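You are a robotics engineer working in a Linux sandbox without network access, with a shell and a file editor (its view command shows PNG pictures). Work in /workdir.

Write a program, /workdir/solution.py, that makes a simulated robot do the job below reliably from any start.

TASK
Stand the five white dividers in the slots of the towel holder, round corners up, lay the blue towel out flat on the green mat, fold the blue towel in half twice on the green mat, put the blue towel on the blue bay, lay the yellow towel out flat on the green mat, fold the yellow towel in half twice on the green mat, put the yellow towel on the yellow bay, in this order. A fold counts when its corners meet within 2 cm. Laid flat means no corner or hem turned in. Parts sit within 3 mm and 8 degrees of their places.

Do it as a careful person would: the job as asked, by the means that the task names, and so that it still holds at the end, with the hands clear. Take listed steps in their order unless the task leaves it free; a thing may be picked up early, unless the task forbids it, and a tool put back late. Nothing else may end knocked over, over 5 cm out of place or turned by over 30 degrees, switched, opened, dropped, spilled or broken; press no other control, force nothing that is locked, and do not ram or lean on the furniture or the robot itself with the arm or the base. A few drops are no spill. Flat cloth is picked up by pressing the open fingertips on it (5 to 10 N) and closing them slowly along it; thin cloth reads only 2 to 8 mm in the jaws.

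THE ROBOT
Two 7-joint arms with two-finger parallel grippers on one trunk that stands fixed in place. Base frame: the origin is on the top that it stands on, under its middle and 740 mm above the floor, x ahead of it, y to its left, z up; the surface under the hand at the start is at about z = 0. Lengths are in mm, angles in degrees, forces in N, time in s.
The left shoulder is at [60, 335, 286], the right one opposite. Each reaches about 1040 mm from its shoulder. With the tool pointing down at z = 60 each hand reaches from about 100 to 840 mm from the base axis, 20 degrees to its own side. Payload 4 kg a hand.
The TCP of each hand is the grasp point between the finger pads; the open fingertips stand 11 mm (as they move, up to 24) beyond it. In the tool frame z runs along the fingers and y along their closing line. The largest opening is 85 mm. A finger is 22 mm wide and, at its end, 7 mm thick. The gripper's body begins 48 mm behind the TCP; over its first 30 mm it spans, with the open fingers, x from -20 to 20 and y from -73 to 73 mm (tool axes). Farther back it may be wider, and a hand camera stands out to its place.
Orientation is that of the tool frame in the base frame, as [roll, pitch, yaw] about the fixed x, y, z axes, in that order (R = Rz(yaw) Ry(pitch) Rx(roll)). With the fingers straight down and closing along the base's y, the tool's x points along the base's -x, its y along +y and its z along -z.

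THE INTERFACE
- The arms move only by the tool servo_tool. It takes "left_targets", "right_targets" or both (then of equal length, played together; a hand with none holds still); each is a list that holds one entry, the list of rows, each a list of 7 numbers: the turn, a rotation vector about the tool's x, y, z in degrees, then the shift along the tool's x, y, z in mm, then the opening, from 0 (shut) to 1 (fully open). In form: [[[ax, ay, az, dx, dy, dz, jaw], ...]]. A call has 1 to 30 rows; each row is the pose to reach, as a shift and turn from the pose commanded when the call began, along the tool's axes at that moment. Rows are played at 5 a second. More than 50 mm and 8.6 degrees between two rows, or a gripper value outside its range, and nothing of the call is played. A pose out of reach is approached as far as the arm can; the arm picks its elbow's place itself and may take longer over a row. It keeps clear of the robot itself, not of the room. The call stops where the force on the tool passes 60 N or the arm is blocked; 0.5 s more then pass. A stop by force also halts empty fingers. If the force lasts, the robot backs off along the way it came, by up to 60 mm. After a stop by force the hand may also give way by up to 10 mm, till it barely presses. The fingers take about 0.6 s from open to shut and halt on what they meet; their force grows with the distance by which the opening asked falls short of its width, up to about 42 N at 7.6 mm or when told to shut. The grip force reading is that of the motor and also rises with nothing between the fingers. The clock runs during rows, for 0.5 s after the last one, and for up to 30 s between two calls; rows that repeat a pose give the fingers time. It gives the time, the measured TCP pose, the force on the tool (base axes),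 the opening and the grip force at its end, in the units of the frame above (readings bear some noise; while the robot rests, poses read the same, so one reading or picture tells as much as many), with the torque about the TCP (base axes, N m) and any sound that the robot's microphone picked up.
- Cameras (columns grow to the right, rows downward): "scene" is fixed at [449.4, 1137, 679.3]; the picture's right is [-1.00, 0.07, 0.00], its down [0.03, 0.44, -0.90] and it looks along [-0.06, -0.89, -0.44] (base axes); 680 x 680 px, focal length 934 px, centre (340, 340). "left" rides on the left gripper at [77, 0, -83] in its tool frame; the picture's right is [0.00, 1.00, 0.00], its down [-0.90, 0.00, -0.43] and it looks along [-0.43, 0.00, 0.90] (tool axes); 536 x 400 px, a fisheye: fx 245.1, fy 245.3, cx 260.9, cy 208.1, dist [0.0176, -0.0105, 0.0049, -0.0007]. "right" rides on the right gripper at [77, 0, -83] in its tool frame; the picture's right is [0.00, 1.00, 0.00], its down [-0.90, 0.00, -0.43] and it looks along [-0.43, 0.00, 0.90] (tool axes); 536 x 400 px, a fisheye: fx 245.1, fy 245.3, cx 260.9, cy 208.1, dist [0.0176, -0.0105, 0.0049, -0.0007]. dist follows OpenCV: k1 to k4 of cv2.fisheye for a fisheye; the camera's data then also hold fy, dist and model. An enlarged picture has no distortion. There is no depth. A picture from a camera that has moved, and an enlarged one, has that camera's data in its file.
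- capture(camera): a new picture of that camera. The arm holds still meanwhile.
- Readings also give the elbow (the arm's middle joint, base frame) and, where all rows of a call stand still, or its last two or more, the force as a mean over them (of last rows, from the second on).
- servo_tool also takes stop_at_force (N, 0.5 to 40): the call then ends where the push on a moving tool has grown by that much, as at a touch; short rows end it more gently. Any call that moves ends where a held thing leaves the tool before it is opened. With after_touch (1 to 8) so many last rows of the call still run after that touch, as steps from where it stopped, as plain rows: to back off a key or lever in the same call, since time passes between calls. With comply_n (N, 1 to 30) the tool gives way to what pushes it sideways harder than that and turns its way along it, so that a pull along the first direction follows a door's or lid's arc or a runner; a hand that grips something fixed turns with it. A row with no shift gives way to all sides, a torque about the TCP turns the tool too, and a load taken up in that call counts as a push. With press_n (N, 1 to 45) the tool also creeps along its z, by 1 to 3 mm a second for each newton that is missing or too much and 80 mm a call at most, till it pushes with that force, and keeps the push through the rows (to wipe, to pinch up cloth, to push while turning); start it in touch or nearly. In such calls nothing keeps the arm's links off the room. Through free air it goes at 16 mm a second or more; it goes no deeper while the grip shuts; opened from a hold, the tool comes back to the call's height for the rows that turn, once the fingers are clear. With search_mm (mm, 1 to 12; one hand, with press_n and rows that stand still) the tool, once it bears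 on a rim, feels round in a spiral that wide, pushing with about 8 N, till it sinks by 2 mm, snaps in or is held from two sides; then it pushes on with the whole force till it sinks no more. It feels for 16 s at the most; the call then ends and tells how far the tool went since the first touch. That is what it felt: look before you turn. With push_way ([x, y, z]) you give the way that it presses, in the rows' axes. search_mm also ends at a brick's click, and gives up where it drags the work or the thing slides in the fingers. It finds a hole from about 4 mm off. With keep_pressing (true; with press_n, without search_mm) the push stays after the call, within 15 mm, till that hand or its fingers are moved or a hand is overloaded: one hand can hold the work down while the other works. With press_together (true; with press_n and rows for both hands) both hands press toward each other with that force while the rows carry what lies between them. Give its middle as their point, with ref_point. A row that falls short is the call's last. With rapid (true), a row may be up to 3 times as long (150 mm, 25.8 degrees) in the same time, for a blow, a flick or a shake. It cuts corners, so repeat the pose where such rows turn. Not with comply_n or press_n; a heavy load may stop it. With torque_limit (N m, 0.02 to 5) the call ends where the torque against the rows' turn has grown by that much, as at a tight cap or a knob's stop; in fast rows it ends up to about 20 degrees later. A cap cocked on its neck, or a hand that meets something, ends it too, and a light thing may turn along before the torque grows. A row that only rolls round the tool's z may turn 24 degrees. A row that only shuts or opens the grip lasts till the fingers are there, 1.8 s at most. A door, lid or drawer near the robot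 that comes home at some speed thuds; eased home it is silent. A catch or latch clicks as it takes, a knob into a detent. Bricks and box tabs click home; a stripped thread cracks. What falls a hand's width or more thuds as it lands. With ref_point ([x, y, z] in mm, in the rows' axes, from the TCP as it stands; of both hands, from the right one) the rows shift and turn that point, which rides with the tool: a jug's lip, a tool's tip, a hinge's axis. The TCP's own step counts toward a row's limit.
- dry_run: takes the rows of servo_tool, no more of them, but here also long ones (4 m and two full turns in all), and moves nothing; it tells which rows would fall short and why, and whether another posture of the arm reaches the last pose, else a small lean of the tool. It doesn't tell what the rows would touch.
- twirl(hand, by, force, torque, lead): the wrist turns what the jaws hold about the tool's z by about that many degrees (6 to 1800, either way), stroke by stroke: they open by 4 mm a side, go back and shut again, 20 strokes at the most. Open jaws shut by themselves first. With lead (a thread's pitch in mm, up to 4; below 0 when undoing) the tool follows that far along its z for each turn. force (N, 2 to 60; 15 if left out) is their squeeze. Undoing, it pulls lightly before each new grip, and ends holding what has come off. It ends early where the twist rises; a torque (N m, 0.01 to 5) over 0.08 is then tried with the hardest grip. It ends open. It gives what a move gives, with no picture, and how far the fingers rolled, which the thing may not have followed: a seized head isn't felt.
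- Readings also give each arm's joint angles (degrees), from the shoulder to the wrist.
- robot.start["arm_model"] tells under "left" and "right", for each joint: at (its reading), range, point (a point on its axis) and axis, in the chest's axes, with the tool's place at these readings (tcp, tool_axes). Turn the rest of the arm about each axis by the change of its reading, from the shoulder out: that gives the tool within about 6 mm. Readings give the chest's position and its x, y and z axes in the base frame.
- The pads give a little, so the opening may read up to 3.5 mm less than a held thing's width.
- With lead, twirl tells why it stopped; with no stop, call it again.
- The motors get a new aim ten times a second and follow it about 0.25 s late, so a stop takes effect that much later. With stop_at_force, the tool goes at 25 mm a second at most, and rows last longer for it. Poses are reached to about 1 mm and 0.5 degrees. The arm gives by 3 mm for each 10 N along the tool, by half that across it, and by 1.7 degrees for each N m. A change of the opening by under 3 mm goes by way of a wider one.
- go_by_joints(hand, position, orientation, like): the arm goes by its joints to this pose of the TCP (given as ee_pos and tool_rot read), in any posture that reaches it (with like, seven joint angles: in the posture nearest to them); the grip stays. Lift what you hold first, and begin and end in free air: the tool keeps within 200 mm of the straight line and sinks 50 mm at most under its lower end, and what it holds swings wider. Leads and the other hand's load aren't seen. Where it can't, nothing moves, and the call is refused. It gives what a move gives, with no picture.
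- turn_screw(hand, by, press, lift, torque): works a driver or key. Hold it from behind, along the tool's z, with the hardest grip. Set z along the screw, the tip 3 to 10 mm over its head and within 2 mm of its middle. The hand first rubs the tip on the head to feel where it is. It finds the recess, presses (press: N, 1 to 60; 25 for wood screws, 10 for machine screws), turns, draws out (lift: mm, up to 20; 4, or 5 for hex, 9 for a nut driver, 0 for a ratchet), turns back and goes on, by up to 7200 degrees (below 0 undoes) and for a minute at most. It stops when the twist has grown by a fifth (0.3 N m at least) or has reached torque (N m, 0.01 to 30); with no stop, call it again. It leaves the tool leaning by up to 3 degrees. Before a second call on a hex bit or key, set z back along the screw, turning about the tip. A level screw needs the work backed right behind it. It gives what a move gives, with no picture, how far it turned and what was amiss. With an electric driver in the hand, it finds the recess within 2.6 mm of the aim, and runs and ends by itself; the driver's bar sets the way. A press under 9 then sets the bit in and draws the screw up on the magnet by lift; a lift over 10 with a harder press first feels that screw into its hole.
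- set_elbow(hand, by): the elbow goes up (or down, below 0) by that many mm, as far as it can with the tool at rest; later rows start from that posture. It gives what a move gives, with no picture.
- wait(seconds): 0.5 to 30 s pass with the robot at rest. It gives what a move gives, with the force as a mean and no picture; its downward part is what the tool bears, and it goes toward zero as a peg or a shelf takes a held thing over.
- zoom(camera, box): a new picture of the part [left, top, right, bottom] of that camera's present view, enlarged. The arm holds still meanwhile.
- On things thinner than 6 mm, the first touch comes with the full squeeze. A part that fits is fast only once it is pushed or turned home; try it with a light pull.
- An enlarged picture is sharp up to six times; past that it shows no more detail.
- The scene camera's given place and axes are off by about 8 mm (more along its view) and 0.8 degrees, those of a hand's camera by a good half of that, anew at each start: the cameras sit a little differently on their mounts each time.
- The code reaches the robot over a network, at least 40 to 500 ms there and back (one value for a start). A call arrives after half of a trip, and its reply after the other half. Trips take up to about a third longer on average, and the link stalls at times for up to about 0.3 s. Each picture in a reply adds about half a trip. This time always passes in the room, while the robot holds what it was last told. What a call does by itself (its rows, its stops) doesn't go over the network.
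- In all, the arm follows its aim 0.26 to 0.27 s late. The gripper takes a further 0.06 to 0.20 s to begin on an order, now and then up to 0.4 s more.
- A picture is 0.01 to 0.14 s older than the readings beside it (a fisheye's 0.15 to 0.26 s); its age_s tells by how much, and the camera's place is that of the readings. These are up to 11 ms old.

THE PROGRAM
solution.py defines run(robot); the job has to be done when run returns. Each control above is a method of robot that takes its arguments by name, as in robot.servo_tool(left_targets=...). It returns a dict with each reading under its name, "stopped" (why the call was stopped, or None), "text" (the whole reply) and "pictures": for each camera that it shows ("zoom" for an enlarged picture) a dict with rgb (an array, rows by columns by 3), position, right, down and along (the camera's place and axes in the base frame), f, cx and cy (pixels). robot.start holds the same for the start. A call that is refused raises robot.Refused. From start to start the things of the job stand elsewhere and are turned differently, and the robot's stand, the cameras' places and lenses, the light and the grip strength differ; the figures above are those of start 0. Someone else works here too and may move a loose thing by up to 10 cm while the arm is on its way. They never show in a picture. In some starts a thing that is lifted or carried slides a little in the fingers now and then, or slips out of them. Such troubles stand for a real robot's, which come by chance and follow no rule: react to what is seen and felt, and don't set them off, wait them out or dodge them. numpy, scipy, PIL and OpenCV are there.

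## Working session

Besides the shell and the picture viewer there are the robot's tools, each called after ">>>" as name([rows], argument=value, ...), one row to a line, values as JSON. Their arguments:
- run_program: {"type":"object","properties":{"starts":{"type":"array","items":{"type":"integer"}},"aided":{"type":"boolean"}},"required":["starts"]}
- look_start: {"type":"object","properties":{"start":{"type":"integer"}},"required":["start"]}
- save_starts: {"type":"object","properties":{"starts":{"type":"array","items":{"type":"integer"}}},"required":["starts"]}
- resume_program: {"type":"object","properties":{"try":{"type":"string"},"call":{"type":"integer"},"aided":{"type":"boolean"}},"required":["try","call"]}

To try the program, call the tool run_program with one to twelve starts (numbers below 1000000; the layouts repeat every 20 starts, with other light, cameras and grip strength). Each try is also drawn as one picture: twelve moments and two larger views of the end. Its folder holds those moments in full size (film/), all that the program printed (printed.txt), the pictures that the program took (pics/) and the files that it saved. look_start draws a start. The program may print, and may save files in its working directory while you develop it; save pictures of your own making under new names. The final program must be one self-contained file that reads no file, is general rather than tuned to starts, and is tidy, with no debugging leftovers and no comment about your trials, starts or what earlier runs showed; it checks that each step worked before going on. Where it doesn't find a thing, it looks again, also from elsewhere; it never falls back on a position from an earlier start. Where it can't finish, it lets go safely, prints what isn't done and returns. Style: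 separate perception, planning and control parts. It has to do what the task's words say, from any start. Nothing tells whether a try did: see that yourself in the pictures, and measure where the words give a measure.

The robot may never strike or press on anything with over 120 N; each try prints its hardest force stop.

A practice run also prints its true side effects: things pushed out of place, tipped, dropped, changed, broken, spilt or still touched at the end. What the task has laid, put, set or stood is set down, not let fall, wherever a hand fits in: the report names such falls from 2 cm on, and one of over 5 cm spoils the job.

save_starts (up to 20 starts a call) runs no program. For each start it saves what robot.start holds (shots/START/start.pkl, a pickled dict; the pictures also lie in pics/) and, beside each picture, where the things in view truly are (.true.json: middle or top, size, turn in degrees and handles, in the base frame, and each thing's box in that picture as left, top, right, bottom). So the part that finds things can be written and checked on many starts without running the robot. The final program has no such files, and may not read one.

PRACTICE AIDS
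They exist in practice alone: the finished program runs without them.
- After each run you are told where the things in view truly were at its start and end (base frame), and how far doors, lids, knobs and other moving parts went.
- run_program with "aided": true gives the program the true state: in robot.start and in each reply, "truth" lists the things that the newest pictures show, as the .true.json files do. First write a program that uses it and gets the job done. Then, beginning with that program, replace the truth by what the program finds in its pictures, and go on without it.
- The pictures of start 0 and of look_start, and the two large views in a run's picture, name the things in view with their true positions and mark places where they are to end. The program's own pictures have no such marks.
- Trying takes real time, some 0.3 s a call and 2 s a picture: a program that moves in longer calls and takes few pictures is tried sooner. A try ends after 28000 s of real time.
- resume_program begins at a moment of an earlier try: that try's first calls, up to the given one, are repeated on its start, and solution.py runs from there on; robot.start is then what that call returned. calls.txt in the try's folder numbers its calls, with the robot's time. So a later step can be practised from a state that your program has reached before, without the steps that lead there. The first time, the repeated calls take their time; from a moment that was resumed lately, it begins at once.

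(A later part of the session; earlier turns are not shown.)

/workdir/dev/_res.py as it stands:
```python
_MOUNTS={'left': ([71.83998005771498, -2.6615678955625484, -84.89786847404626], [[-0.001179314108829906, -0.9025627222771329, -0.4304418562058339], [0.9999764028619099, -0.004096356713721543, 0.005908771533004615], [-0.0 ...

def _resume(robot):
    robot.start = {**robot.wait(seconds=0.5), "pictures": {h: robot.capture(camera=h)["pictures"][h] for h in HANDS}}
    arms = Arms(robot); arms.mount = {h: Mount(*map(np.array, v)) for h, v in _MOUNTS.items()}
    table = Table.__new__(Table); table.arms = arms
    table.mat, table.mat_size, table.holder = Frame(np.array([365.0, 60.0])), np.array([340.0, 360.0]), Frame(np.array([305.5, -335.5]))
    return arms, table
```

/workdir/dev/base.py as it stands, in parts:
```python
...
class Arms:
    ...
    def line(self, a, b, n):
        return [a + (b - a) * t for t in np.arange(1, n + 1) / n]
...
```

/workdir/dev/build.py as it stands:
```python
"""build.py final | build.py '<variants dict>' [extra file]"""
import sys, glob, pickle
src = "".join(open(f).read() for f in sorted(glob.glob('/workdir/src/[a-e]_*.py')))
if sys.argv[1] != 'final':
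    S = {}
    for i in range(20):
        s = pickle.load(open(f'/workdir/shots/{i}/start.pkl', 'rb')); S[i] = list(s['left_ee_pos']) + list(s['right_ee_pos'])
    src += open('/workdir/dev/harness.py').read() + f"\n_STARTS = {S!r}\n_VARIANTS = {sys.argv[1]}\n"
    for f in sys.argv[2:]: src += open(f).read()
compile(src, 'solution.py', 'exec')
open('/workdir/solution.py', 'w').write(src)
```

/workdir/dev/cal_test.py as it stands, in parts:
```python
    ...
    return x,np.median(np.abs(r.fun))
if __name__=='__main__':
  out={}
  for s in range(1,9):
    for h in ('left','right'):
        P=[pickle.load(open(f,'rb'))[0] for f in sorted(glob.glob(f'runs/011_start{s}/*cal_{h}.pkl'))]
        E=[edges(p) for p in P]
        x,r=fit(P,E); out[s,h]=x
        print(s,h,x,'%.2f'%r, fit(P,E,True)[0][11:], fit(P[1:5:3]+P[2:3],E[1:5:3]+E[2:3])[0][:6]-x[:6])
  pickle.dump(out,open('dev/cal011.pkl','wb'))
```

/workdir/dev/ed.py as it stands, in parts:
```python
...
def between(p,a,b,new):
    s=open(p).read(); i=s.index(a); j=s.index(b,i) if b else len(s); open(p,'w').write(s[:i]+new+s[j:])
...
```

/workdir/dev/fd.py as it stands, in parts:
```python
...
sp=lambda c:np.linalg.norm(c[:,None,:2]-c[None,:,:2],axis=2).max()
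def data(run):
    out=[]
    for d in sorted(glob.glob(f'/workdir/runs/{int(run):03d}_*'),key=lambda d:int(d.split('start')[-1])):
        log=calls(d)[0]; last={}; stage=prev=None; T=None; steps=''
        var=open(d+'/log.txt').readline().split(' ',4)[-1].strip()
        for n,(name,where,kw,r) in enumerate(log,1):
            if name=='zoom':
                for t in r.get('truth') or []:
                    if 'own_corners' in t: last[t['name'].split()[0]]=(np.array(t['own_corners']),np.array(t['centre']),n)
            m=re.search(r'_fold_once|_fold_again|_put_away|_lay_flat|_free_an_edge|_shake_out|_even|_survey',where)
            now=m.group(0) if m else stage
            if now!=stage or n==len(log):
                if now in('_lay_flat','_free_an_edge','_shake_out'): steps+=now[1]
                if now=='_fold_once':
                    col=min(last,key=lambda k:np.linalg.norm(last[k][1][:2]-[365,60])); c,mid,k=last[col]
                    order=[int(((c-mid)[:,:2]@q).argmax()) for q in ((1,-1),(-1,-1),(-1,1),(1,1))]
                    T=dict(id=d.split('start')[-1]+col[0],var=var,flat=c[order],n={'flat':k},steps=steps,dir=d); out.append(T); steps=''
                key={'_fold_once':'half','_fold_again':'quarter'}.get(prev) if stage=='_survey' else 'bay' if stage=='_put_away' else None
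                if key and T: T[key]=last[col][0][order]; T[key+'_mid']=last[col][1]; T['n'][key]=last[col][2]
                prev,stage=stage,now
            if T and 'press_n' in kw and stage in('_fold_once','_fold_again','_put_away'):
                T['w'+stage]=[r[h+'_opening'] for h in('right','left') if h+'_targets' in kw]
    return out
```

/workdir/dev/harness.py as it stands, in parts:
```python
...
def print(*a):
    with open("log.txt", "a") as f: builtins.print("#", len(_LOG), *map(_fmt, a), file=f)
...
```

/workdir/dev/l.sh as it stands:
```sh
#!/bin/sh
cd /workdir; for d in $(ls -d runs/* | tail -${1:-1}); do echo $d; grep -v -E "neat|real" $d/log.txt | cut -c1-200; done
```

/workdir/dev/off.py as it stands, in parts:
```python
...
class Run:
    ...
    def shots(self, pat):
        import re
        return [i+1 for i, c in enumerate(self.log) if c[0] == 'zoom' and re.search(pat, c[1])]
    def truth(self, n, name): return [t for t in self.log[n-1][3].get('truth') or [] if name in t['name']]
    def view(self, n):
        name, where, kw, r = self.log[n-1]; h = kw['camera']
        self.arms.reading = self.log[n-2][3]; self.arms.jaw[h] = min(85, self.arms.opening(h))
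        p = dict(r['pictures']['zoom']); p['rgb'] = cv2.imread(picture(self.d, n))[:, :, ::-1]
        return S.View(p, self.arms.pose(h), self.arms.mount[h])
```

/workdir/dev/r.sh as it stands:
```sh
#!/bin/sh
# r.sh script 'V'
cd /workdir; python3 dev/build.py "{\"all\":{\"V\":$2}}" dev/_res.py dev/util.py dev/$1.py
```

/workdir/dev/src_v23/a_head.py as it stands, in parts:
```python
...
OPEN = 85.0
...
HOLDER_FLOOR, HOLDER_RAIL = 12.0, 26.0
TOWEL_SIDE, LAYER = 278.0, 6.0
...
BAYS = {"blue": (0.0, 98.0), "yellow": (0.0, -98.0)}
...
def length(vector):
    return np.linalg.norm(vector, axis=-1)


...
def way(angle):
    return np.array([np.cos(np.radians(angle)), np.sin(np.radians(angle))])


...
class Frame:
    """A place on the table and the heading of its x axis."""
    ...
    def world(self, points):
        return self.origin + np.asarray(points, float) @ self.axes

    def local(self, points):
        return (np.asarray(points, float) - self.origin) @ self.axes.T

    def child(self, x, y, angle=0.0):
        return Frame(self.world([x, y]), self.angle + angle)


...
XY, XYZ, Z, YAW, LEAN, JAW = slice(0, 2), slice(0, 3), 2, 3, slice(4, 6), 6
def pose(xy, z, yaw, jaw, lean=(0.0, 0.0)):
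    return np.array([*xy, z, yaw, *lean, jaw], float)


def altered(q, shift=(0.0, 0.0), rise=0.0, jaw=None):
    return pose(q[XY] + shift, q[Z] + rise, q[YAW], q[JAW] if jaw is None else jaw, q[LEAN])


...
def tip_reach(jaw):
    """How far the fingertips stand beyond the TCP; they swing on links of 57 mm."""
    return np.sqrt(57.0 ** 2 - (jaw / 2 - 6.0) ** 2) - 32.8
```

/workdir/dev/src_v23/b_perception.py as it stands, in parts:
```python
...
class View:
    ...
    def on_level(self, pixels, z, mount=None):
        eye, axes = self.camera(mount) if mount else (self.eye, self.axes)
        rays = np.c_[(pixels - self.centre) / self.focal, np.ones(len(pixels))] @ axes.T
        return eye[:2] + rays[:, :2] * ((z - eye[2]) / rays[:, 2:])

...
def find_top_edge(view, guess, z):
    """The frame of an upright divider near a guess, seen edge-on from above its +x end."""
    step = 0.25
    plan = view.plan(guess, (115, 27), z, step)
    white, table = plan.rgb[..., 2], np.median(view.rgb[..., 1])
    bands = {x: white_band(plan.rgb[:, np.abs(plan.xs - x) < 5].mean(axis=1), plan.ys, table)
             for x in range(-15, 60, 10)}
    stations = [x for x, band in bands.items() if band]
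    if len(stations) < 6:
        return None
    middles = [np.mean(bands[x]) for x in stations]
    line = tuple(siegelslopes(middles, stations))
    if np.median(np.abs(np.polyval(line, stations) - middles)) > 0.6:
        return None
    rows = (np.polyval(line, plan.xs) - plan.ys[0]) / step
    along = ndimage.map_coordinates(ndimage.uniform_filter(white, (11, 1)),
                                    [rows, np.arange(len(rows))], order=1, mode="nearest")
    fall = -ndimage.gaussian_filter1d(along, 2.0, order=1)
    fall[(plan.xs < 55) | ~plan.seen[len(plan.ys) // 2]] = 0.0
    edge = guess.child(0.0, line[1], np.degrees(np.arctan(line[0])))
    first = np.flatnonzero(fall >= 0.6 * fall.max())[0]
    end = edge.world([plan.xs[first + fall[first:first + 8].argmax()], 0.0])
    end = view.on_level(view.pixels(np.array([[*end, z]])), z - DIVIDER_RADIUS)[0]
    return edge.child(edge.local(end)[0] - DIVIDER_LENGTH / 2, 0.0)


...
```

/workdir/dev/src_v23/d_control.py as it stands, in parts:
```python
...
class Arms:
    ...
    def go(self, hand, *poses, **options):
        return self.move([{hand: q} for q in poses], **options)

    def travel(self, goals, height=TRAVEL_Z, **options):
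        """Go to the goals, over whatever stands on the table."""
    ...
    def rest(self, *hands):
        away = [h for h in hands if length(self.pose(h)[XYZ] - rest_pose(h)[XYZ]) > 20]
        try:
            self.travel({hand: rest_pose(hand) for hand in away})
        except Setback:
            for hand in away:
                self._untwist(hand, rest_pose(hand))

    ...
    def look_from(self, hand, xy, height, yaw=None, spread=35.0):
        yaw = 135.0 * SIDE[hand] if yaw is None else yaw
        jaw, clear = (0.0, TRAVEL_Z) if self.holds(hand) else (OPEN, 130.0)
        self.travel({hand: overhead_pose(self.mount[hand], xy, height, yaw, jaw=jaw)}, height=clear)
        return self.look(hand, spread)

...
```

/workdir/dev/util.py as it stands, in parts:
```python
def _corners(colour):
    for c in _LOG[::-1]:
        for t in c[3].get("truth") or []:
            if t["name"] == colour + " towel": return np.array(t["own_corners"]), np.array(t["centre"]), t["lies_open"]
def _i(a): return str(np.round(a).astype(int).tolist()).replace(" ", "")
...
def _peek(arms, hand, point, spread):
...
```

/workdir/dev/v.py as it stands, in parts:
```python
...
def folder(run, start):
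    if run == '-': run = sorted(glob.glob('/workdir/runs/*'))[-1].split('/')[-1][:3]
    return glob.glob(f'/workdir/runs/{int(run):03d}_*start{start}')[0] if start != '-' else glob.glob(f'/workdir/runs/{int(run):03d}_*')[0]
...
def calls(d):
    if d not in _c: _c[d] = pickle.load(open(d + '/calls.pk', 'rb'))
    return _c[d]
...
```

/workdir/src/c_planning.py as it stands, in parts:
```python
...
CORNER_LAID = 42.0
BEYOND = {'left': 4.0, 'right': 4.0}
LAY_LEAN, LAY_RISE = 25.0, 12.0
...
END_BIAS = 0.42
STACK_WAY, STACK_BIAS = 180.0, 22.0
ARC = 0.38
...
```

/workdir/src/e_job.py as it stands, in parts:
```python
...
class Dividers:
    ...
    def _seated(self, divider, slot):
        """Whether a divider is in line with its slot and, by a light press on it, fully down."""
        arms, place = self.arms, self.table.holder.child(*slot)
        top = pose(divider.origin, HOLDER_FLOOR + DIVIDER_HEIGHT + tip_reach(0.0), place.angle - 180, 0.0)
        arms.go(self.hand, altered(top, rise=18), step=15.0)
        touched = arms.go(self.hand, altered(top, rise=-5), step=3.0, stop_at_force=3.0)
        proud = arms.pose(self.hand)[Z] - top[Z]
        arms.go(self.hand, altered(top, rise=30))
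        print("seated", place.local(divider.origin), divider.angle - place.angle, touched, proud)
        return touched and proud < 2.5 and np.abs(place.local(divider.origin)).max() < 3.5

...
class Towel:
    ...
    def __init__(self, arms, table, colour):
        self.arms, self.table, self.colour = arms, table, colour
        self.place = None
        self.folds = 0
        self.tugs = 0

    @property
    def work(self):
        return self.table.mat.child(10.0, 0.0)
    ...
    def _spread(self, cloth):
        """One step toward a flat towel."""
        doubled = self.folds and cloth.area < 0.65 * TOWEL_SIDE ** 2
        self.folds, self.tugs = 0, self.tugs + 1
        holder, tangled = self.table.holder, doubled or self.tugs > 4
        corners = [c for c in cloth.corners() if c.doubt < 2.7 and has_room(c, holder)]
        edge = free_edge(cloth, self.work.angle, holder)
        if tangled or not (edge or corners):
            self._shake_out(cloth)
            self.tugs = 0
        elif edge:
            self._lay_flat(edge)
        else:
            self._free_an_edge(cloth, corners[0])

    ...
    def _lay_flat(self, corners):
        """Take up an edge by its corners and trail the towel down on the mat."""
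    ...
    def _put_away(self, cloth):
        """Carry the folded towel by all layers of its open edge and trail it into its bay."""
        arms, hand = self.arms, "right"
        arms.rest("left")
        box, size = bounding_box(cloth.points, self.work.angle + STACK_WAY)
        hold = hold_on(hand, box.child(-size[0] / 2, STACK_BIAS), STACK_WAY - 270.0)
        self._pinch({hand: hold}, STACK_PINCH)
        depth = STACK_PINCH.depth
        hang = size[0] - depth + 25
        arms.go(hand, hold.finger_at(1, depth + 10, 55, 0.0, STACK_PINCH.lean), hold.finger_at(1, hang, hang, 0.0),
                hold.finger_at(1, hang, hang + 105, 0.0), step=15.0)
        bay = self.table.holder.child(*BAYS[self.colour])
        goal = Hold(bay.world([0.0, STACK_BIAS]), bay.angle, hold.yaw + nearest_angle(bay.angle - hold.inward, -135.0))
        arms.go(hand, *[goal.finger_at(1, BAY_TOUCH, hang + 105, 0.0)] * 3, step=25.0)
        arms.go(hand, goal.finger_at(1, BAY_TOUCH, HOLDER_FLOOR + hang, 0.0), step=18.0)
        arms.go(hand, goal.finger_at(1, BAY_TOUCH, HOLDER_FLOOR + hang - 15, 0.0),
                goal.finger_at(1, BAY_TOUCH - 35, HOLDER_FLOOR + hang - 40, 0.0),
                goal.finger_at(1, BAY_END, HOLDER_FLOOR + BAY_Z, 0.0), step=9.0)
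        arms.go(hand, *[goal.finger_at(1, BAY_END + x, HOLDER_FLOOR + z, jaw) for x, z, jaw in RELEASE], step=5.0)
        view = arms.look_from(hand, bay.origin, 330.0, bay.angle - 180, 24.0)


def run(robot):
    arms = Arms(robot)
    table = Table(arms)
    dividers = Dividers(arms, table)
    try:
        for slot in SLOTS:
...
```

View /workdir/pics/sheet.jpg

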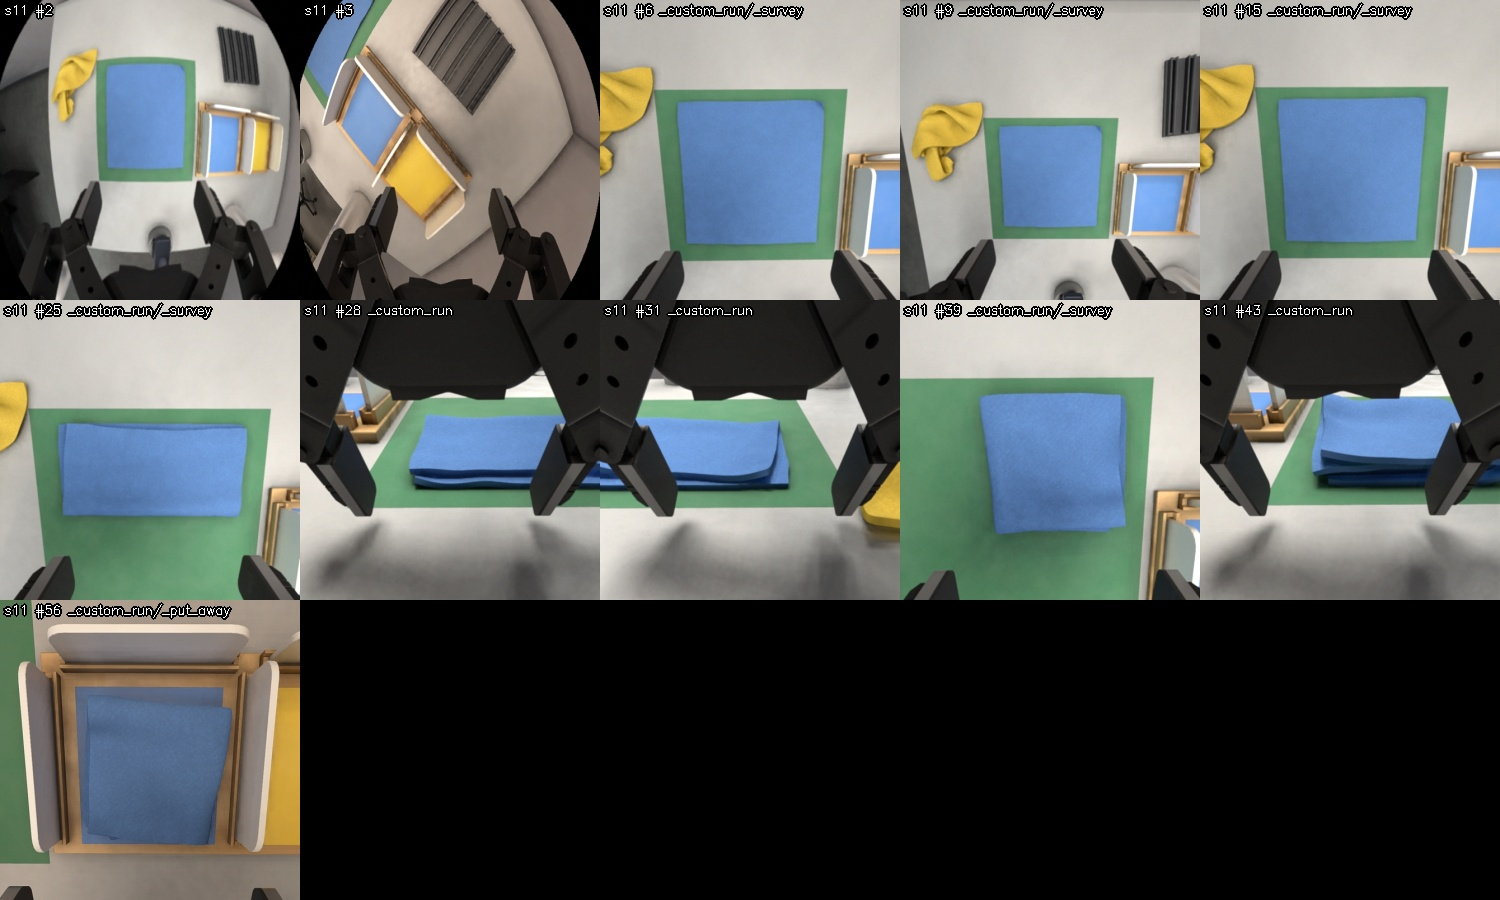

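```bash
cd /workdir && cat >> dev/x_chain.py <<'E'
    def front():
        arms.rest("right")
        arms.travel({"left": pose([172, -190], 40, 0, OPEN, 15 * way(0))}, height=160.0)
        _peek(arms, "left", [225, -190, 25], 30)
        arms.go("left", altered(arms.pose("left"), rise=150), pose([400, 200], 230, 100, OPEN))
    if V.get("front"): front()
    bay = table.holder.child(*BAYS[colour])
    for z in V.get("skims", ()):
        path = [pose(bay.world([x, y]), zz + tip_reach(0.0), -270, 0.0) for x, y, zz in ((-55, 20, 80), (-55, 20, z), (-55, 20, z), (-80, 68, z), (-100, 68, z), (-100, 68, 80))]
        arms.travel({"right": path[0]}, height=130.0); arms.go("right", *path, step=7.0)
        arms.look_from("right", bay.origin, 330.0, bay.angle - 180, 24.0)
        c = _corners(colour)[0][order]; e = c[1:] - c[0]
        print("skim", z, _i(c[0]), _i(e * [-1, -1, 1]), _spread(c))
    if V.get("front"): front()
E
sh dev/r.sh x_chain '{"front":1,"STACK_BIAS":26,"skims":(39,35),"BEYOND":{"left":4,"right":9}}'
```

```text
(no output)
```

>>> resume_program(try="045_start11", call=224, aided=true)

```text
start 11: the program ran to its end; ended at 550 s after 67 calls; force stops 0; side effects: none; picture: runs/049_start11/film.png
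truly, at the start (base frame, mm): white divider middle [594.0, -413.0, 44.0], turned 6.0 degrees; white divider middle [589.0, -371.0, 44.0], turned 6.0 degrees; white divider middle [585.0, -329.0, 44.0], turned 6.0 degrees; white divider middle [580.0, -288.0, 44.0], turned 6.0 degrees; white divider middle [576.0, -246.0, 44.0], turned 6.0 degrees; blue towel middle [281.0, 348.0, 23.0], its own corners [[221.0, 386.0, 3.0], [297.0, 330.0, 4.0], [364.0, 234.0, 12.0], [226.0, 411.0, 38.0]], 27% lying open; green mat top [365.0, 60.0, 0.0], turned -90.0 degrees; blue bay top [305.0, -237.0, 12.0], turned -90.0 degrees; yellow towel middle [481.0, 348.0, 23.0], its own corners [[421.0, 386.0, 3.0], [497.0, 330.0, 4.0], [566.0, 236.0, 12.0], [426.0, 409.0, 37.0]], 27% lying open; yellow bay top [305.0, -433.0, 12.0], turned -90.0 degrees; wooden towel holder middle [315.0, -335.0, 13.0], turned -90.0 degrees; divider stand middle [585.0, -329.0, 9.0], turned 6.0 degrees
truly, at the end (base frame, mm): white divider middle [312.0, -530.0, 50.0], turned 0.0 degrees; white divider middle [408.0, -432.0, 50.0], turned 90.0 degrees; white divider middle [312.0, -335.0, 50.0], turned 0.0 degrees; white divider middle [410.0, -237.0, 50.0], turned 90.0 degrees; white divider middle [310.0, -139.0, 50.0], turned 0.0 degrees; blue towel middle [301.0, -232.0, 26.0], its own corners [[237.0, -168.0, 20.0], [226.0, -180.0, 16.0], [232.0, -173.0, 37.0], [232.0, -171.0, 24.0]], 26% lying open; green mat top [365.0, 60.0, 0.0], turned -90.0 degrees; blue bay top [305.0, -237.0, 12.0], turned -90.0 degrees; yellow towel middle [481.0, 348.0, 23.0], its own corners [[421.0, 386.0, 3.0], [497.0, 330.0, 4.0], [566.0, 236.0, 12.0], [426.0, 409.0, 37.0]], 27% lying open; yellow bay top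 [305.0, -432.0, 12.0], turned -90.0 degrees; divider stand middle [585.0, -329.0, 9.0], turned 6.0 degrees; wooden towel holder middle [315.0, -335.0, 13.0], turned -90.0 degrees
```

```bash
cd /workdir; sh dev/l.sh; python3 dev/v.py pics '049:11:front|_put_away|_custom_run/look' 400 5 nomark
```

```text
runs/049_start11
# 0 variant 5 {'V': {'front': 1, 'STACK_BIAS': 26, 'skims': (39, 35), 'BEYOND': {'left': 4, 'right': 9}}}
# 15 flat [[513,-76,13],[238,-77,4],[238,200,5],[512,195,3]] [[239.4 -74.9] [513.8 -76.8] [510.1 193.0] [239.5 198.8]]
# 18 pinch [3.8 3.1]
# 25 half [[512,-79,4],[512,195,3]] [[-1,-5,5],[2,-17,11]]
# 29 pinch [8.3]
# 34 quarter [512,-77,3] [[-1,-6,5],[4,-7,10],[-1,-6,25]] [8 25]
# 38 pinch [14.4]
# 46 bay [226,-184,16] [[-11,-13,3],[-6,-10,7],[-8,-4,24]] [17 25]
# 57 skim 39 [226,-183,16] [[-11,-12,3],[-6,-9,7],[-7,-4,23]] [16 24]
# 62 skim 35 [226,-180,16] [[-11,-12,4],[-6,-9,8],[-6,-7,21]] [16 22]
5 tiles
```

View /workdir/pics/sheet.jpg

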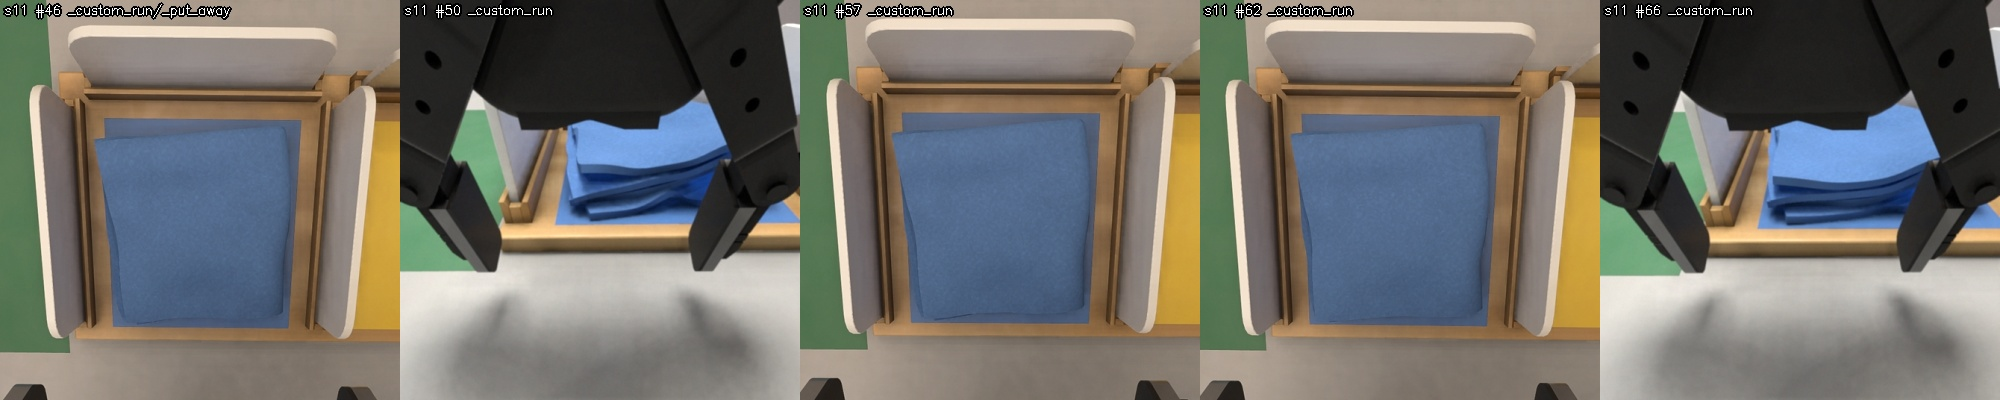

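```bash
cd /workdir && grep -v -E "neat|pinch|width" runs/045_start0/log.txt | cut -c1-110 | sed -n 8,40p; echo; grep -v -E "neat|pinch|width" runs/045_start19/log.txt | cut -c1-110 | sed -n 8,24p; echo; grep -E "neat|pinch|width|towel" runs/045_start7/log.txt | cut -c1-90 | sed -n 14,60p
```

```text
# 119 seat 0.1
# 126 seated [-0.7 0.0] 0.0 True -0.2
# 144 seat -0.1
# 151 seated [24.5 -0.4] 0.0 True 0.0
# 161 seat 10.9
# 165 feel 8.9 False 6.3
# 171 seat 11.2
# 175 feel 9.0 True -0.9
# 176 seat2 8.9
# 183 seated [-21.5 -0.0] 0.0 True 7.1
# 196 seat -0.4
# 203 seated [-1.5 0.1] 0.2 True 6.0
# 215 seat -0.4
# 222 seated [25.1 0.1] 0.0 True -0.1
# 233 seat 10.8
# 237 feel 9.5 True 0.9
# 238 seat2 9.6
# 245 seated [-19.0 -0.3] 0.2 True 7.0
# 254 seat 0.7
# 261 seated [24.7 -0.3] 0.0 True 0.0
# 271 seat 10.7
# 275 feel 9.1 True -3.9
# 276 seat2 9.7
# 283 seated [-20.9 -0.6] 0.3 True 7.1
# 292 seat 0.6
# 293 GAVE UP a divider could not be stood in its slot
# 483 real 1479.5

# 136 NOTE fill/_take [stopped in row 6 (right hand): the held thing left the tool; the commanded pose is now 
# 136 divider: stopped in row 6 (right hand): the held thing left the tool; the commanded pose is now the meas
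# 185 divider: no divider is left in the stand
# 244 divider: no divider is left in the stand
# 302 divider: no divider is left in the stand
# 361 divider: no divider is left in the stand
# 420 divider: no divider is left in the stand
# 478 divider: no divider is left in the stand
# 537 divider: no divider is left in the stand
# 538 GAVE UP a divider could not be stood in its slot
# 692 real 1350.3

# 254 neat 0 [-34.7 -151.2] [-199.6 -172.9] 25.4
# 260 pinch [3.1]
# 270 pinch [7.0]
# 272 width 250.5
# 279 neat 0 [-114.1 84.7] [-27.2 -123.6] 45.3
# 282 pinch [2.8 4.4]
# 284 width 218.6
# 291 neat 0 [-1.2 4.2] [-5.2 -22.3] 96.0
# 295 pinch [3.9 4.8]
# 297 width 218.5
# 303 neat 0 [-0.5 1.0] [-10.0 -30.8] 92.7
# 306 pinch [4.4 6.3]
# 308 width 216.1
# 314 neat 0 [1.6 0.2] [-9.3 -41.9] 94.4
# 326 neat 0 [-111.4 -90.0] [-216.1 -178.2] 28.9
# 332 pinch [6.1]
# 341 pinch [5.0]
# 343 width 172.2
# 350 neat 0 [-127.6 0.4] [-106.0 -108.4] 45.5
# 353 pinch [5.0 5.9]
# 355 width 232.6
# 361 neat 0 [-129.5 9.6] [-93.2 -84.3] 51.4
# 364 pinch [5.1 4.9]
# 366 width 227.0
# 372 neat 0 [-117.5 6.8] [-86.0 -85.1] 55.0
# 375 pinch [4.5 4.4]
# 377 width 232.9
# 383 neat 0 [-116.1 11.9] [-86.8 -82.3] 56.0
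# 395 neat 0 [-123.5 -53.6] [-193.4 -172.3] 31.0
# 401 pinch [4.3]
# 410 pinch [5.3]
# 412 width 276.1
# 419 neat 0 [2.0 -0.9] [-86.5 -7.8] 80.5
# 422 pinch [3.0 5.1]
# 424 width 232.3
# 426 GAVE UP the yellow towel could not be finished
```

```bash
cd /workdir && python3 dev/v.py pics 045:0:147,179 045:19:130,140,143,146,149 045:7:279,291,303,314,350,361,372,419 380 5 nomark; python3 dev/v.py calls 045 19 134 138 | cut -c1-120
```

```text
15 tiles
134 servo fill/_take {'stop_at_force': 5.0} r 10 [ 589.8 -296.9   77.9] F [ 0.2 -0.3 -0.1] o 26.4
135 servo fill/_take  r 5 [ 590.4 -297.1   78.2] F [-0.1  0.7  0.4] o 6.0
136 servo fill/_take  r 6 [ 589.7 -297.6  190. ] F [-0.3 -0.2 -0.1] o 0.1
137 servo fill  r 3 [ 589.7 -297.6  190. ] F [-0.2  0.5  0.7] o 26.4
138 servo fill/_in_slot/_look_along/travel  r 17 [ 407.9 -234.   156.4] F [ 0.   0.  -0.3] o 26.4
```

View /workdir/pics/sheet.jpg

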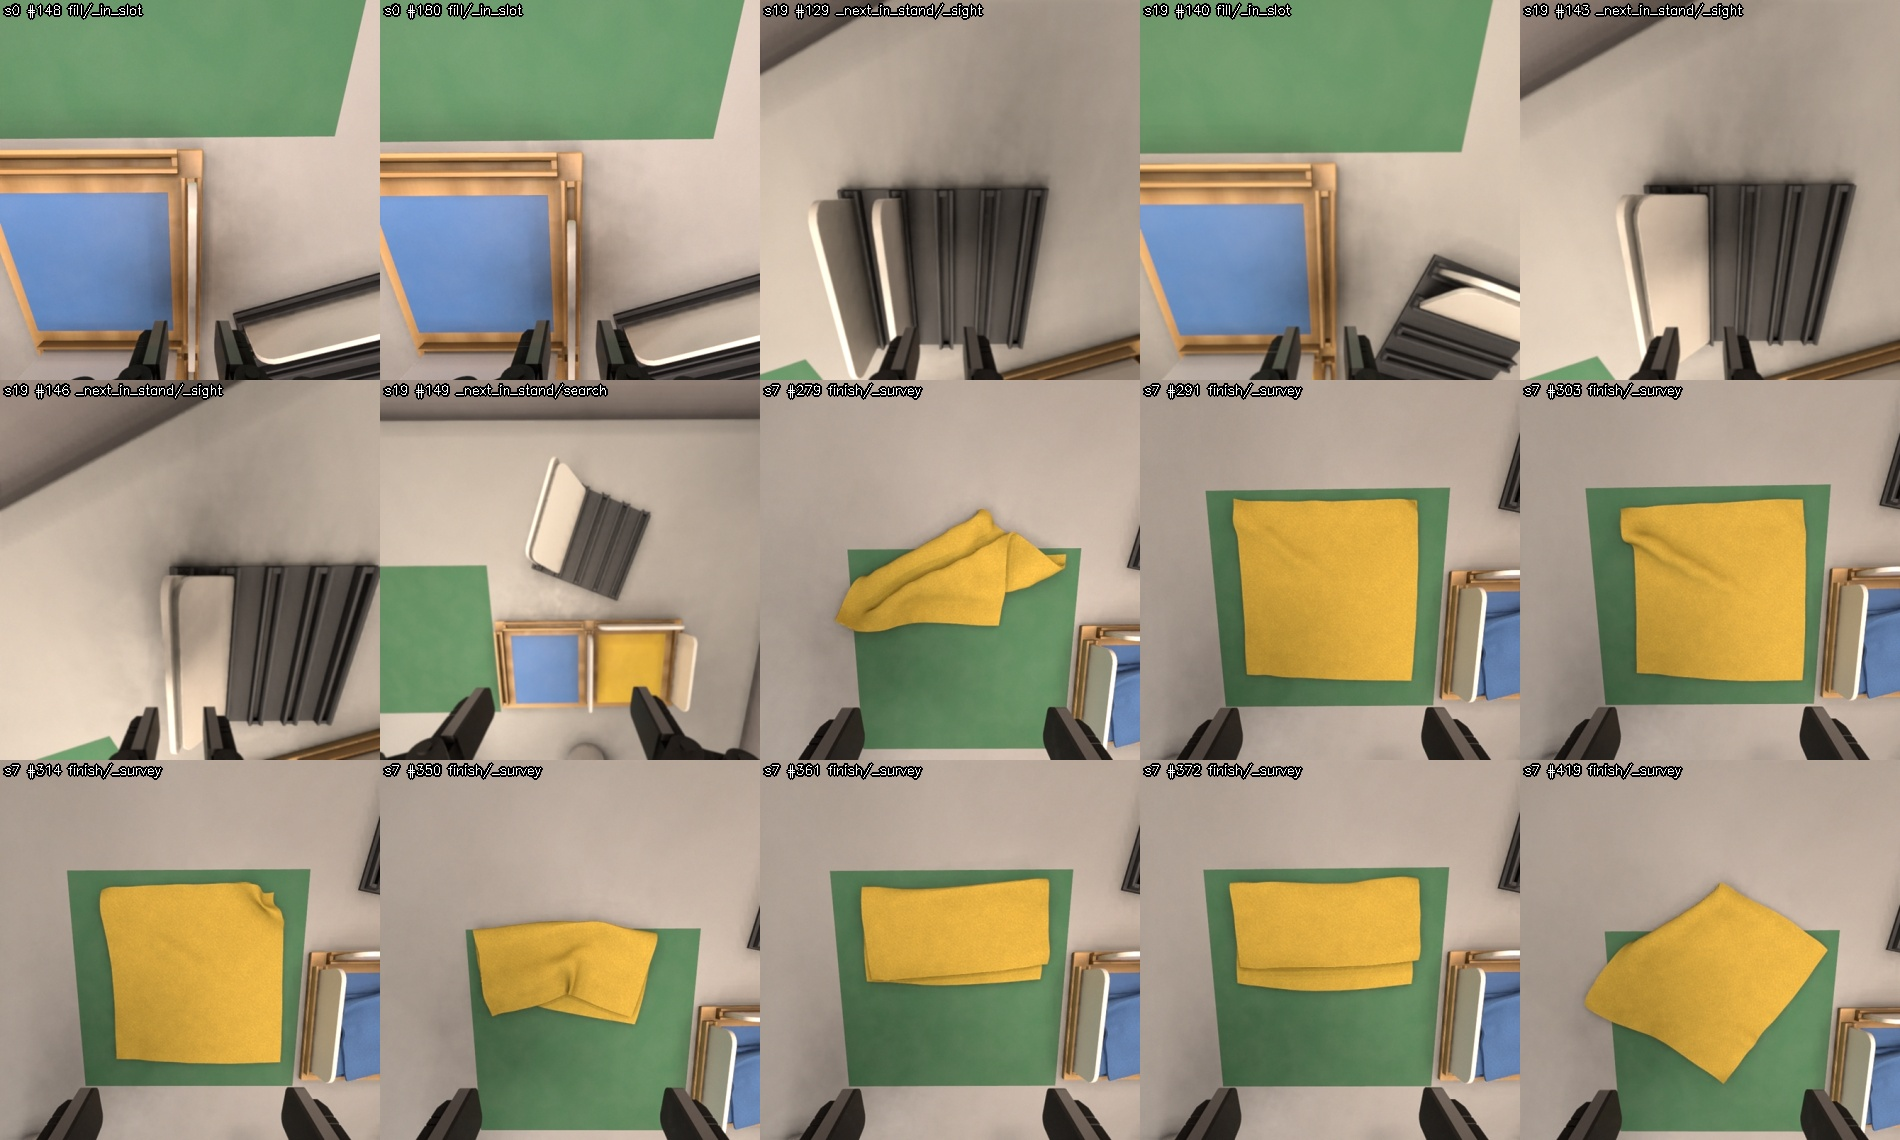

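```bash
cd /workdir && python3 - <<'E'
import sys,glob,os; sys.path.insert(0,'dev'); from v import *
np.set_printoptions(precision=0,suppress=True)
seen=set()
for d in sorted(glob.glob('runs/*')):
    if not os.path.exists(d+'/calls.pk'): continue
    log=calls(d)[0]
    if any('_take' in c[1] for c in log): seen.add(int(d.split('start')[-1]))
    for n,c in enumerate(log,1):
        if c[3].get('stopped') and 'left the tool' in c[3]['stopped']:
            print(d[5:],n,c[1][-32:],c[3]['stopped'][:30],np.array(c[3]['right_ee_pos']),c[3].get('clock'))
print(sorted(seen))
E
python3 - <<'E'
import sys; sys.path.insert(0,'/workdir/dev'); from v import *
log=calls(folder('045','19'))[0]
print([t for t in log[148][3]['truth'] if 'divider' in t['name']][3:])
E
```

```text
012_start4 77 fill/_take stopped in row 6 (right hand): [ 554. -385.  182.] 120.8
012_start4 97 fill/_insert stopped in row 1 (right hand): [ 408. -433.  114.] 148.9
015_start0 100 spread/_lay_down stopped in row 17 (right hand) [307. -46. 314.] 220.8
022_start17 64 fill/_insert stopped in row 1 (right hand): [ 311. -531.  192.] 89.4
022_start17 134 fill/_take stopped in row 6 (right hand): [ 564. -267.  181.] 185.9
023_start6 182 ish/_spread/_lay_flat/_hang_taut stopped in row 15 (right hand) [364. -40. 290.] 431.2
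045_start19 136 fill/_take stopped in row 6 (right hand): [ 590. -298.  190.] 211.1
[0, 1, 2, 4, 5, 6, 7, 8, 9, 10, 11, 12, 13, 14, 15, 16, 17, 18, 19]
[{'name': 'white divider', 'centre': [598.0, -276.0, 42.0], 'size': [160.0, 6.0, 75.0], 'yaw': -20.0, 'tilt': 40, 'foot_top_z': [12.0, 73.0]}, {'name': 'white divider', 'centre': [607.0, -253.0, 43.0], 'size': [160.0, 6.0, 75.0], 'yaw': -20.0, 'tilt': 10, 'foot_top_z': [6.0, 81.0]}, {'name': 'divider stand', 'centre': [576.0, -337.0, 9.0], 'size': [176.0, 196.0, 18.0], 'yaw': -20.0, 'tilt': 0, 'foot_top_z': [0.0, 18.0]}]
```

```bash
cd /workdir && cat dev/off.py | cut -c1-200; cat > dev/o_end.py <<'E'
import sys; sys.path.insert(0,'/workdir/dev')
from off import *
r=Run('045','0')
for n in (148,180,129):
    v=r.view(n); q=v.pose
    guess=Frame(q[XY],q[YAW]+180).child(-3,0)
    plan=v.plan(guess,(115,27),87,0.25)
    row=plan.rgb[len(plan.ys)//2-4:len(plan.ys)//2+4].mean(axis=0)[plan.xs>=50][::8]
    print(n,r.log[n-1][1],row[:,2].astype(int).tolist(),row[:,0].astype(int).tolist())
E
python3 dev/o_end.py
```

```text
"""offline helpers: rebuild Views of a run"""
import sys, glob, types, pickle, numpy as np, cv2
sys.path.insert(0,'/workdir/dev')
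from v import folder, calls, picture, sheet
S = types.ModuleType('S'); sys.modules['S'] = S
exec("".join(open(f).read() for f in sorted(glob.glob('/workdir/src/[a-e]_*.py'))), S.__dict__)
class Run:
    def __init__(self, run, start, cal=True):
        self.d = folder(run, start); self.log, st = calls(self.d)
        self.arms = S.Arms(types.SimpleNamespace(start=st))
        f = self.d + '/mounts.pk'
        try: m = pickle.load(open(f, 'rb'))
        except FileNotFoundError:
            m = {}
            for h in S.HANDS:
                ns = [n for n in self.shots(r'^__init__/look$|alibrat') if self.log[n-1][2]['camera'] == h][-6:]
                vs = [self.view(n) for n in ns]
                mt = S.calibrate(vs, self.arms.mount[h], *S.find_mat(vs))[0]; m[h] = (mt.place, mt.axes)
            pickle.dump(m, open(f, 'wb'))
        self.arms.mount = {h: S.Mount(*v) for h, v in m.items()}
    def shots(self, pat):
        import re
        return [i+1 for i, c in enumerate(self.log) if c[0] == 'zoom' and re.search(pat, c[1])]
    def truth(self, n, name): return [t for t in self.log[n-1][3].get('truth') or [] if name in t['name']]
    def view(self, n):
        name, where, kw, r = self.log[n-1]; h = kw['camera']
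        self.arms.reading = self.log[n-2][3]; self.arms.jaw[h] = min(85, self.arms.opening(h))
        p = dict(r['pictures']['zoom']); p['rgb'] = cv2.imread(picture(self.d, n))[:, :, ::-1]
        return S.View(p, self.arms.pose(h), self.arms.mount[h])Traceback (most recent call last):
  File "/workdir/dev/o_end.py", line 6, in <module>
    guess=Frame(q[XY],q[YAW]+180).child(-3,0)
          ^^^^^
NameError: name 'Frame' is not defined
```

```bash
cd /workdir && echo "
globals().update({k: v for k, v in S.__dict__.items() if not k.startswith('_') and k not in ('run',)})" >> dev/off.py; sed -i 's/(148,180,129)/(148,180,123)/' dev/o_end.py; python3 dev/o_end.py
```

```text
148 fill/_in_slot/_look_along/look [133, 133, 135, 138, 142, 145, 147, 153, 151, 141, 141, 139, 137, 133, 126, 110, 82, 75, 80, 83, 85, 88, 89, 91, 97, 106, 113, 65, 66, 67, 69, 71, 71] [138, 139, 140, 143, 147, 150, 152, 156, 154, 146, 145, 143, 142, 137, 130, 114, 120, 105, 113, 118, 123, 126, 128, 134, 101, 106, 112, 57, 59, 59, 60, 61, 61]
180 fill/_in_slot/_look_along/look [128, 125, 119, 114, 101, 46, 51, 59, 64, 64, 65, 66, 69, 67, 52, 91, 81, 88, 91, 95, 96, 99, 100, 87, 111, 117, 70, 72, 73, 74, 75, 76, 77] [133, 128, 123, 117, 109, 73, 79, 85, 89, 89, 90, 92, 93, 90, 87, 135, 113, 123, 129, 135, 138, 145, 147, 109, 110, 117, 62, 63, 63, 64, 64, 65, 66]
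123 fill/_in_slot/_look_along/look [153, 153, 156, 158, 158, 158, 156, 152, 149, 147, 144, 141, 133, 122, 101, 78, 75, 82, 87, 90, 94, 96, 91, 110, 113, 117, 122, 124, 126, 127, 125, 123, 124] [159, 160, 162, 164, 164, 164, 162, 159, 156, 155, 152, 148, 141, 129, 113, 117, 102, 116, 127, 134, 140, 145, 144, 110, 112, 117, 121, 124, 125, 127, 125, 123, 124]
```

```bash
cd /workdir && python3 - <<'E'
import sys; sys.path.insert(0,'dev'); from ed import *
between(B,'''    fall = -ndimage.gaussian_filter1d(along''','''    end = view.on_level(view.pixels''','''    fall = -ndimage.gaussian_filter1d(along, 2.0, order=1)
    beyond = (plan.xs > 55) & plan.seen[len(plan.ys) // 2]
    darker = plan.xs[beyond & (along < 0.66 * np.median(along[np.abs(plan.xs - 35) < 20]))]
    if len(darker):
        beyond &= np.abs(plan.xs - darker[0]) < 5
    edge = guess.child(0.0, line[1], np.degrees(np.arctan(line[0])))
    end = edge.world([plan.xs[(fall * beyond).argmax()], 0.0])
''')
sub(J,'np.abs(place.local(divider.origin)).max() < 3.5','abs(place.local(divider.origin)[1]) < 3.5',
'''        doubled = self.folds and cloth.area < 0.65 * TOWEL_SIDE ** 2
        self.folds, self.tugs = 0, self.tugs + 1
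''','''        doubled = self.laid and cloth.area < 0.65 * TOWEL_SIDE ** 2
        self.folds, self.tugs, self.laid = 0, self.tugs + 1, False
''',
'''            self._lay_flat(edge)
''','''            self._lay_flat(edge)
            self.laid = True
''',
'''        self.tugs = 0

    @property''','''        self.tugs = 0
        self.laid = False

    @property''',
'''        view = arms.look_from(hand, bay.origin, 330.0, bay.angle - 180, 24.0)
''','''        view = arms.look_from(hand, bay.origin, 330.0, bay.angle - 180, 24.0)
        top = HOLDER_FLOOR + 4 * LAYER + tip_reach(0.0)
        pat = pose(bay.world([-62.0, STACK_BIAS - 4]), top, goal.yaw, 0.0)
        arms.travel({hand: altered(pat, rise=40)}, height=130.0)
        arms.go(hand, altered(pat, rise=-10), step=5.0, stop_at_force=4.0)
        arms.go(hand, *[pose(bay.world([x, y]), top + z, goal.yaw, 0.0) for x, y, z in ((-62, STACK_BIAS, 0), (-80, 68, 0), (-100, 68, 0), (-100, 68, 40))], step=7.0)
        view = arms.look_from(hand, bay.origin, 330.0, bay.angle - 180, 24.0)
''')
sub(C,"BEYOND = {'left': 4.0, 'right': 4.0}","BEYOND = {'left': 4.0, 'right': 9.0}","STACK_BIAS = 180.0, 22.0","STACK_BIAS = 180.0, 26.0")
sub('dev/fd.py',"""            m=re.search""","""                if T and '_put_away' in where and 'bay0' not in T: T['bay0']=last[col][0][order]
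            m=re.search""")
open('dev/fd.py','a').write('''
if __name__=='__main__':
    run=sys.argv[1]
    if run=='-': run=sorted(glob.glob('/workdir/runs/*'))[-1].split('/')[-1][:3]
    I=lambda a:' '.join(','.join(str(int(round(x))) for x in r) for r in np.atleast_2d(a))
    D=data(run)
    rel={'half':lambda c:np.array([c[1]-c[0],c[2]-c[3]])[:,:2],'quarter':lambda c:(c[1:]-c[0])[:,:2],'bay0':lambda c:-(c[1:]-c[0])[:,:2],'bay':lambda c:-(c[1:]-c[0])[:,:2]}
    for var in sorted({T['var'] for T in D}):
        print('==',var); G=[T for T in D if T['var']==var]
        for T in G:
            s=f"{T['id']} {T['steps']} z{int(T['flat'][:,2].max())}"
            if 'half' in T: s+=f" | {I(rel['half'](T['half']))}"
            if 'quarter' in T: s+=f" | q{sp(T['quarter']):.0f}"
            if 'bay' in T: s+=f" w{T['w_put_away'][0]} | {sp(T['bay0']):.0f} > {I(rel['bay'](T['bay']))} ({sp(T['bay']):.0f})"
            print(s)
        for k,f in rel.items():
            a=np.array([f(T[k]) for T in G if k in T and (k=='half' or sp(T[k])<32)])
            if len(a): print('  ',k,'mean',I(a.mean(0)),'sd',I(a.std(0)))
        print('   at',I(np.mean([T['bay_mid'][:2]-[305,-237 if T['id'][-1]=='b' else -433] for T in G if 'bay' in T],0)))
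''')
E
cat > dev/o_end.py <<'E'
import sys; sys.path.insert(0,'/workdir/dev')
from off import *
for s in '0 1 2 5 6 7 8 9 10 11 12 19'.split():
  r=Run('045',s); out=[]
  for n in r.shots('_look_along')[:24]:
    v=r.view(n); q=v.pose
    guess=Frame(q[XY],q[YAW]+180).child(-3,0)
    f=find_top_edge(v,guess,87 if 'in_slot' in r.log[n-1][1] else 81)
    if f:
        t=min(r.truth(n,'white'),key=lambda t:length(t['centre'][:2]-f.origin)); e=f.local(t['centre'][:2])
        out.append('%d'%round(e[0])+('!' if abs(e[1])>4 else ''))
    else: out.append('-')
  print(s,' '.join(out))
E
python3 dev/o_end.py
```

```text
0 1 0 - 1 0 - 1 1 - 0 1 -2 -1 1 -1 1 -2
1 1 1 - 0 1 - 0 1 - 0 0 - 0 1
2 0 -1 - 0 -1 - 0 -1 - 0 -1 - -1 0
5 0 0 - 0 1 - 1 0 - 0 1 - 0 0
6 0 0 - 0 0 - 0 1 - 0 0 - 0 0
7 0 1 - 1 0 - 0 0 - 0 1 - 1 1
8 0 0 - 0 0 - 0 0 - 0 1 - 0 0
9 0 0 1 - 0 0 - 0 1 - 0 0 - 1 1
10 0 0 - 0 0 - 0 0 - 0 0 - 0 1
11 0 1 - 1 0 - 1 1 - 0 0 - 1 0
12 1 0 - 1 0 - 0 1 - 0 0 - 0 1
19 1 0 - 0 1 - 0 0 - 1 - - - - - - - - - - - - - -
```

```bash
cd /workdir && python3 dev/build.py '{"all":{"SLOTS":(),"ROUNDS":10}, **{k:{"STACK_BIAS":35} for k in (3,4,13,14,15,16)}}'
```

```text
(no output)
```

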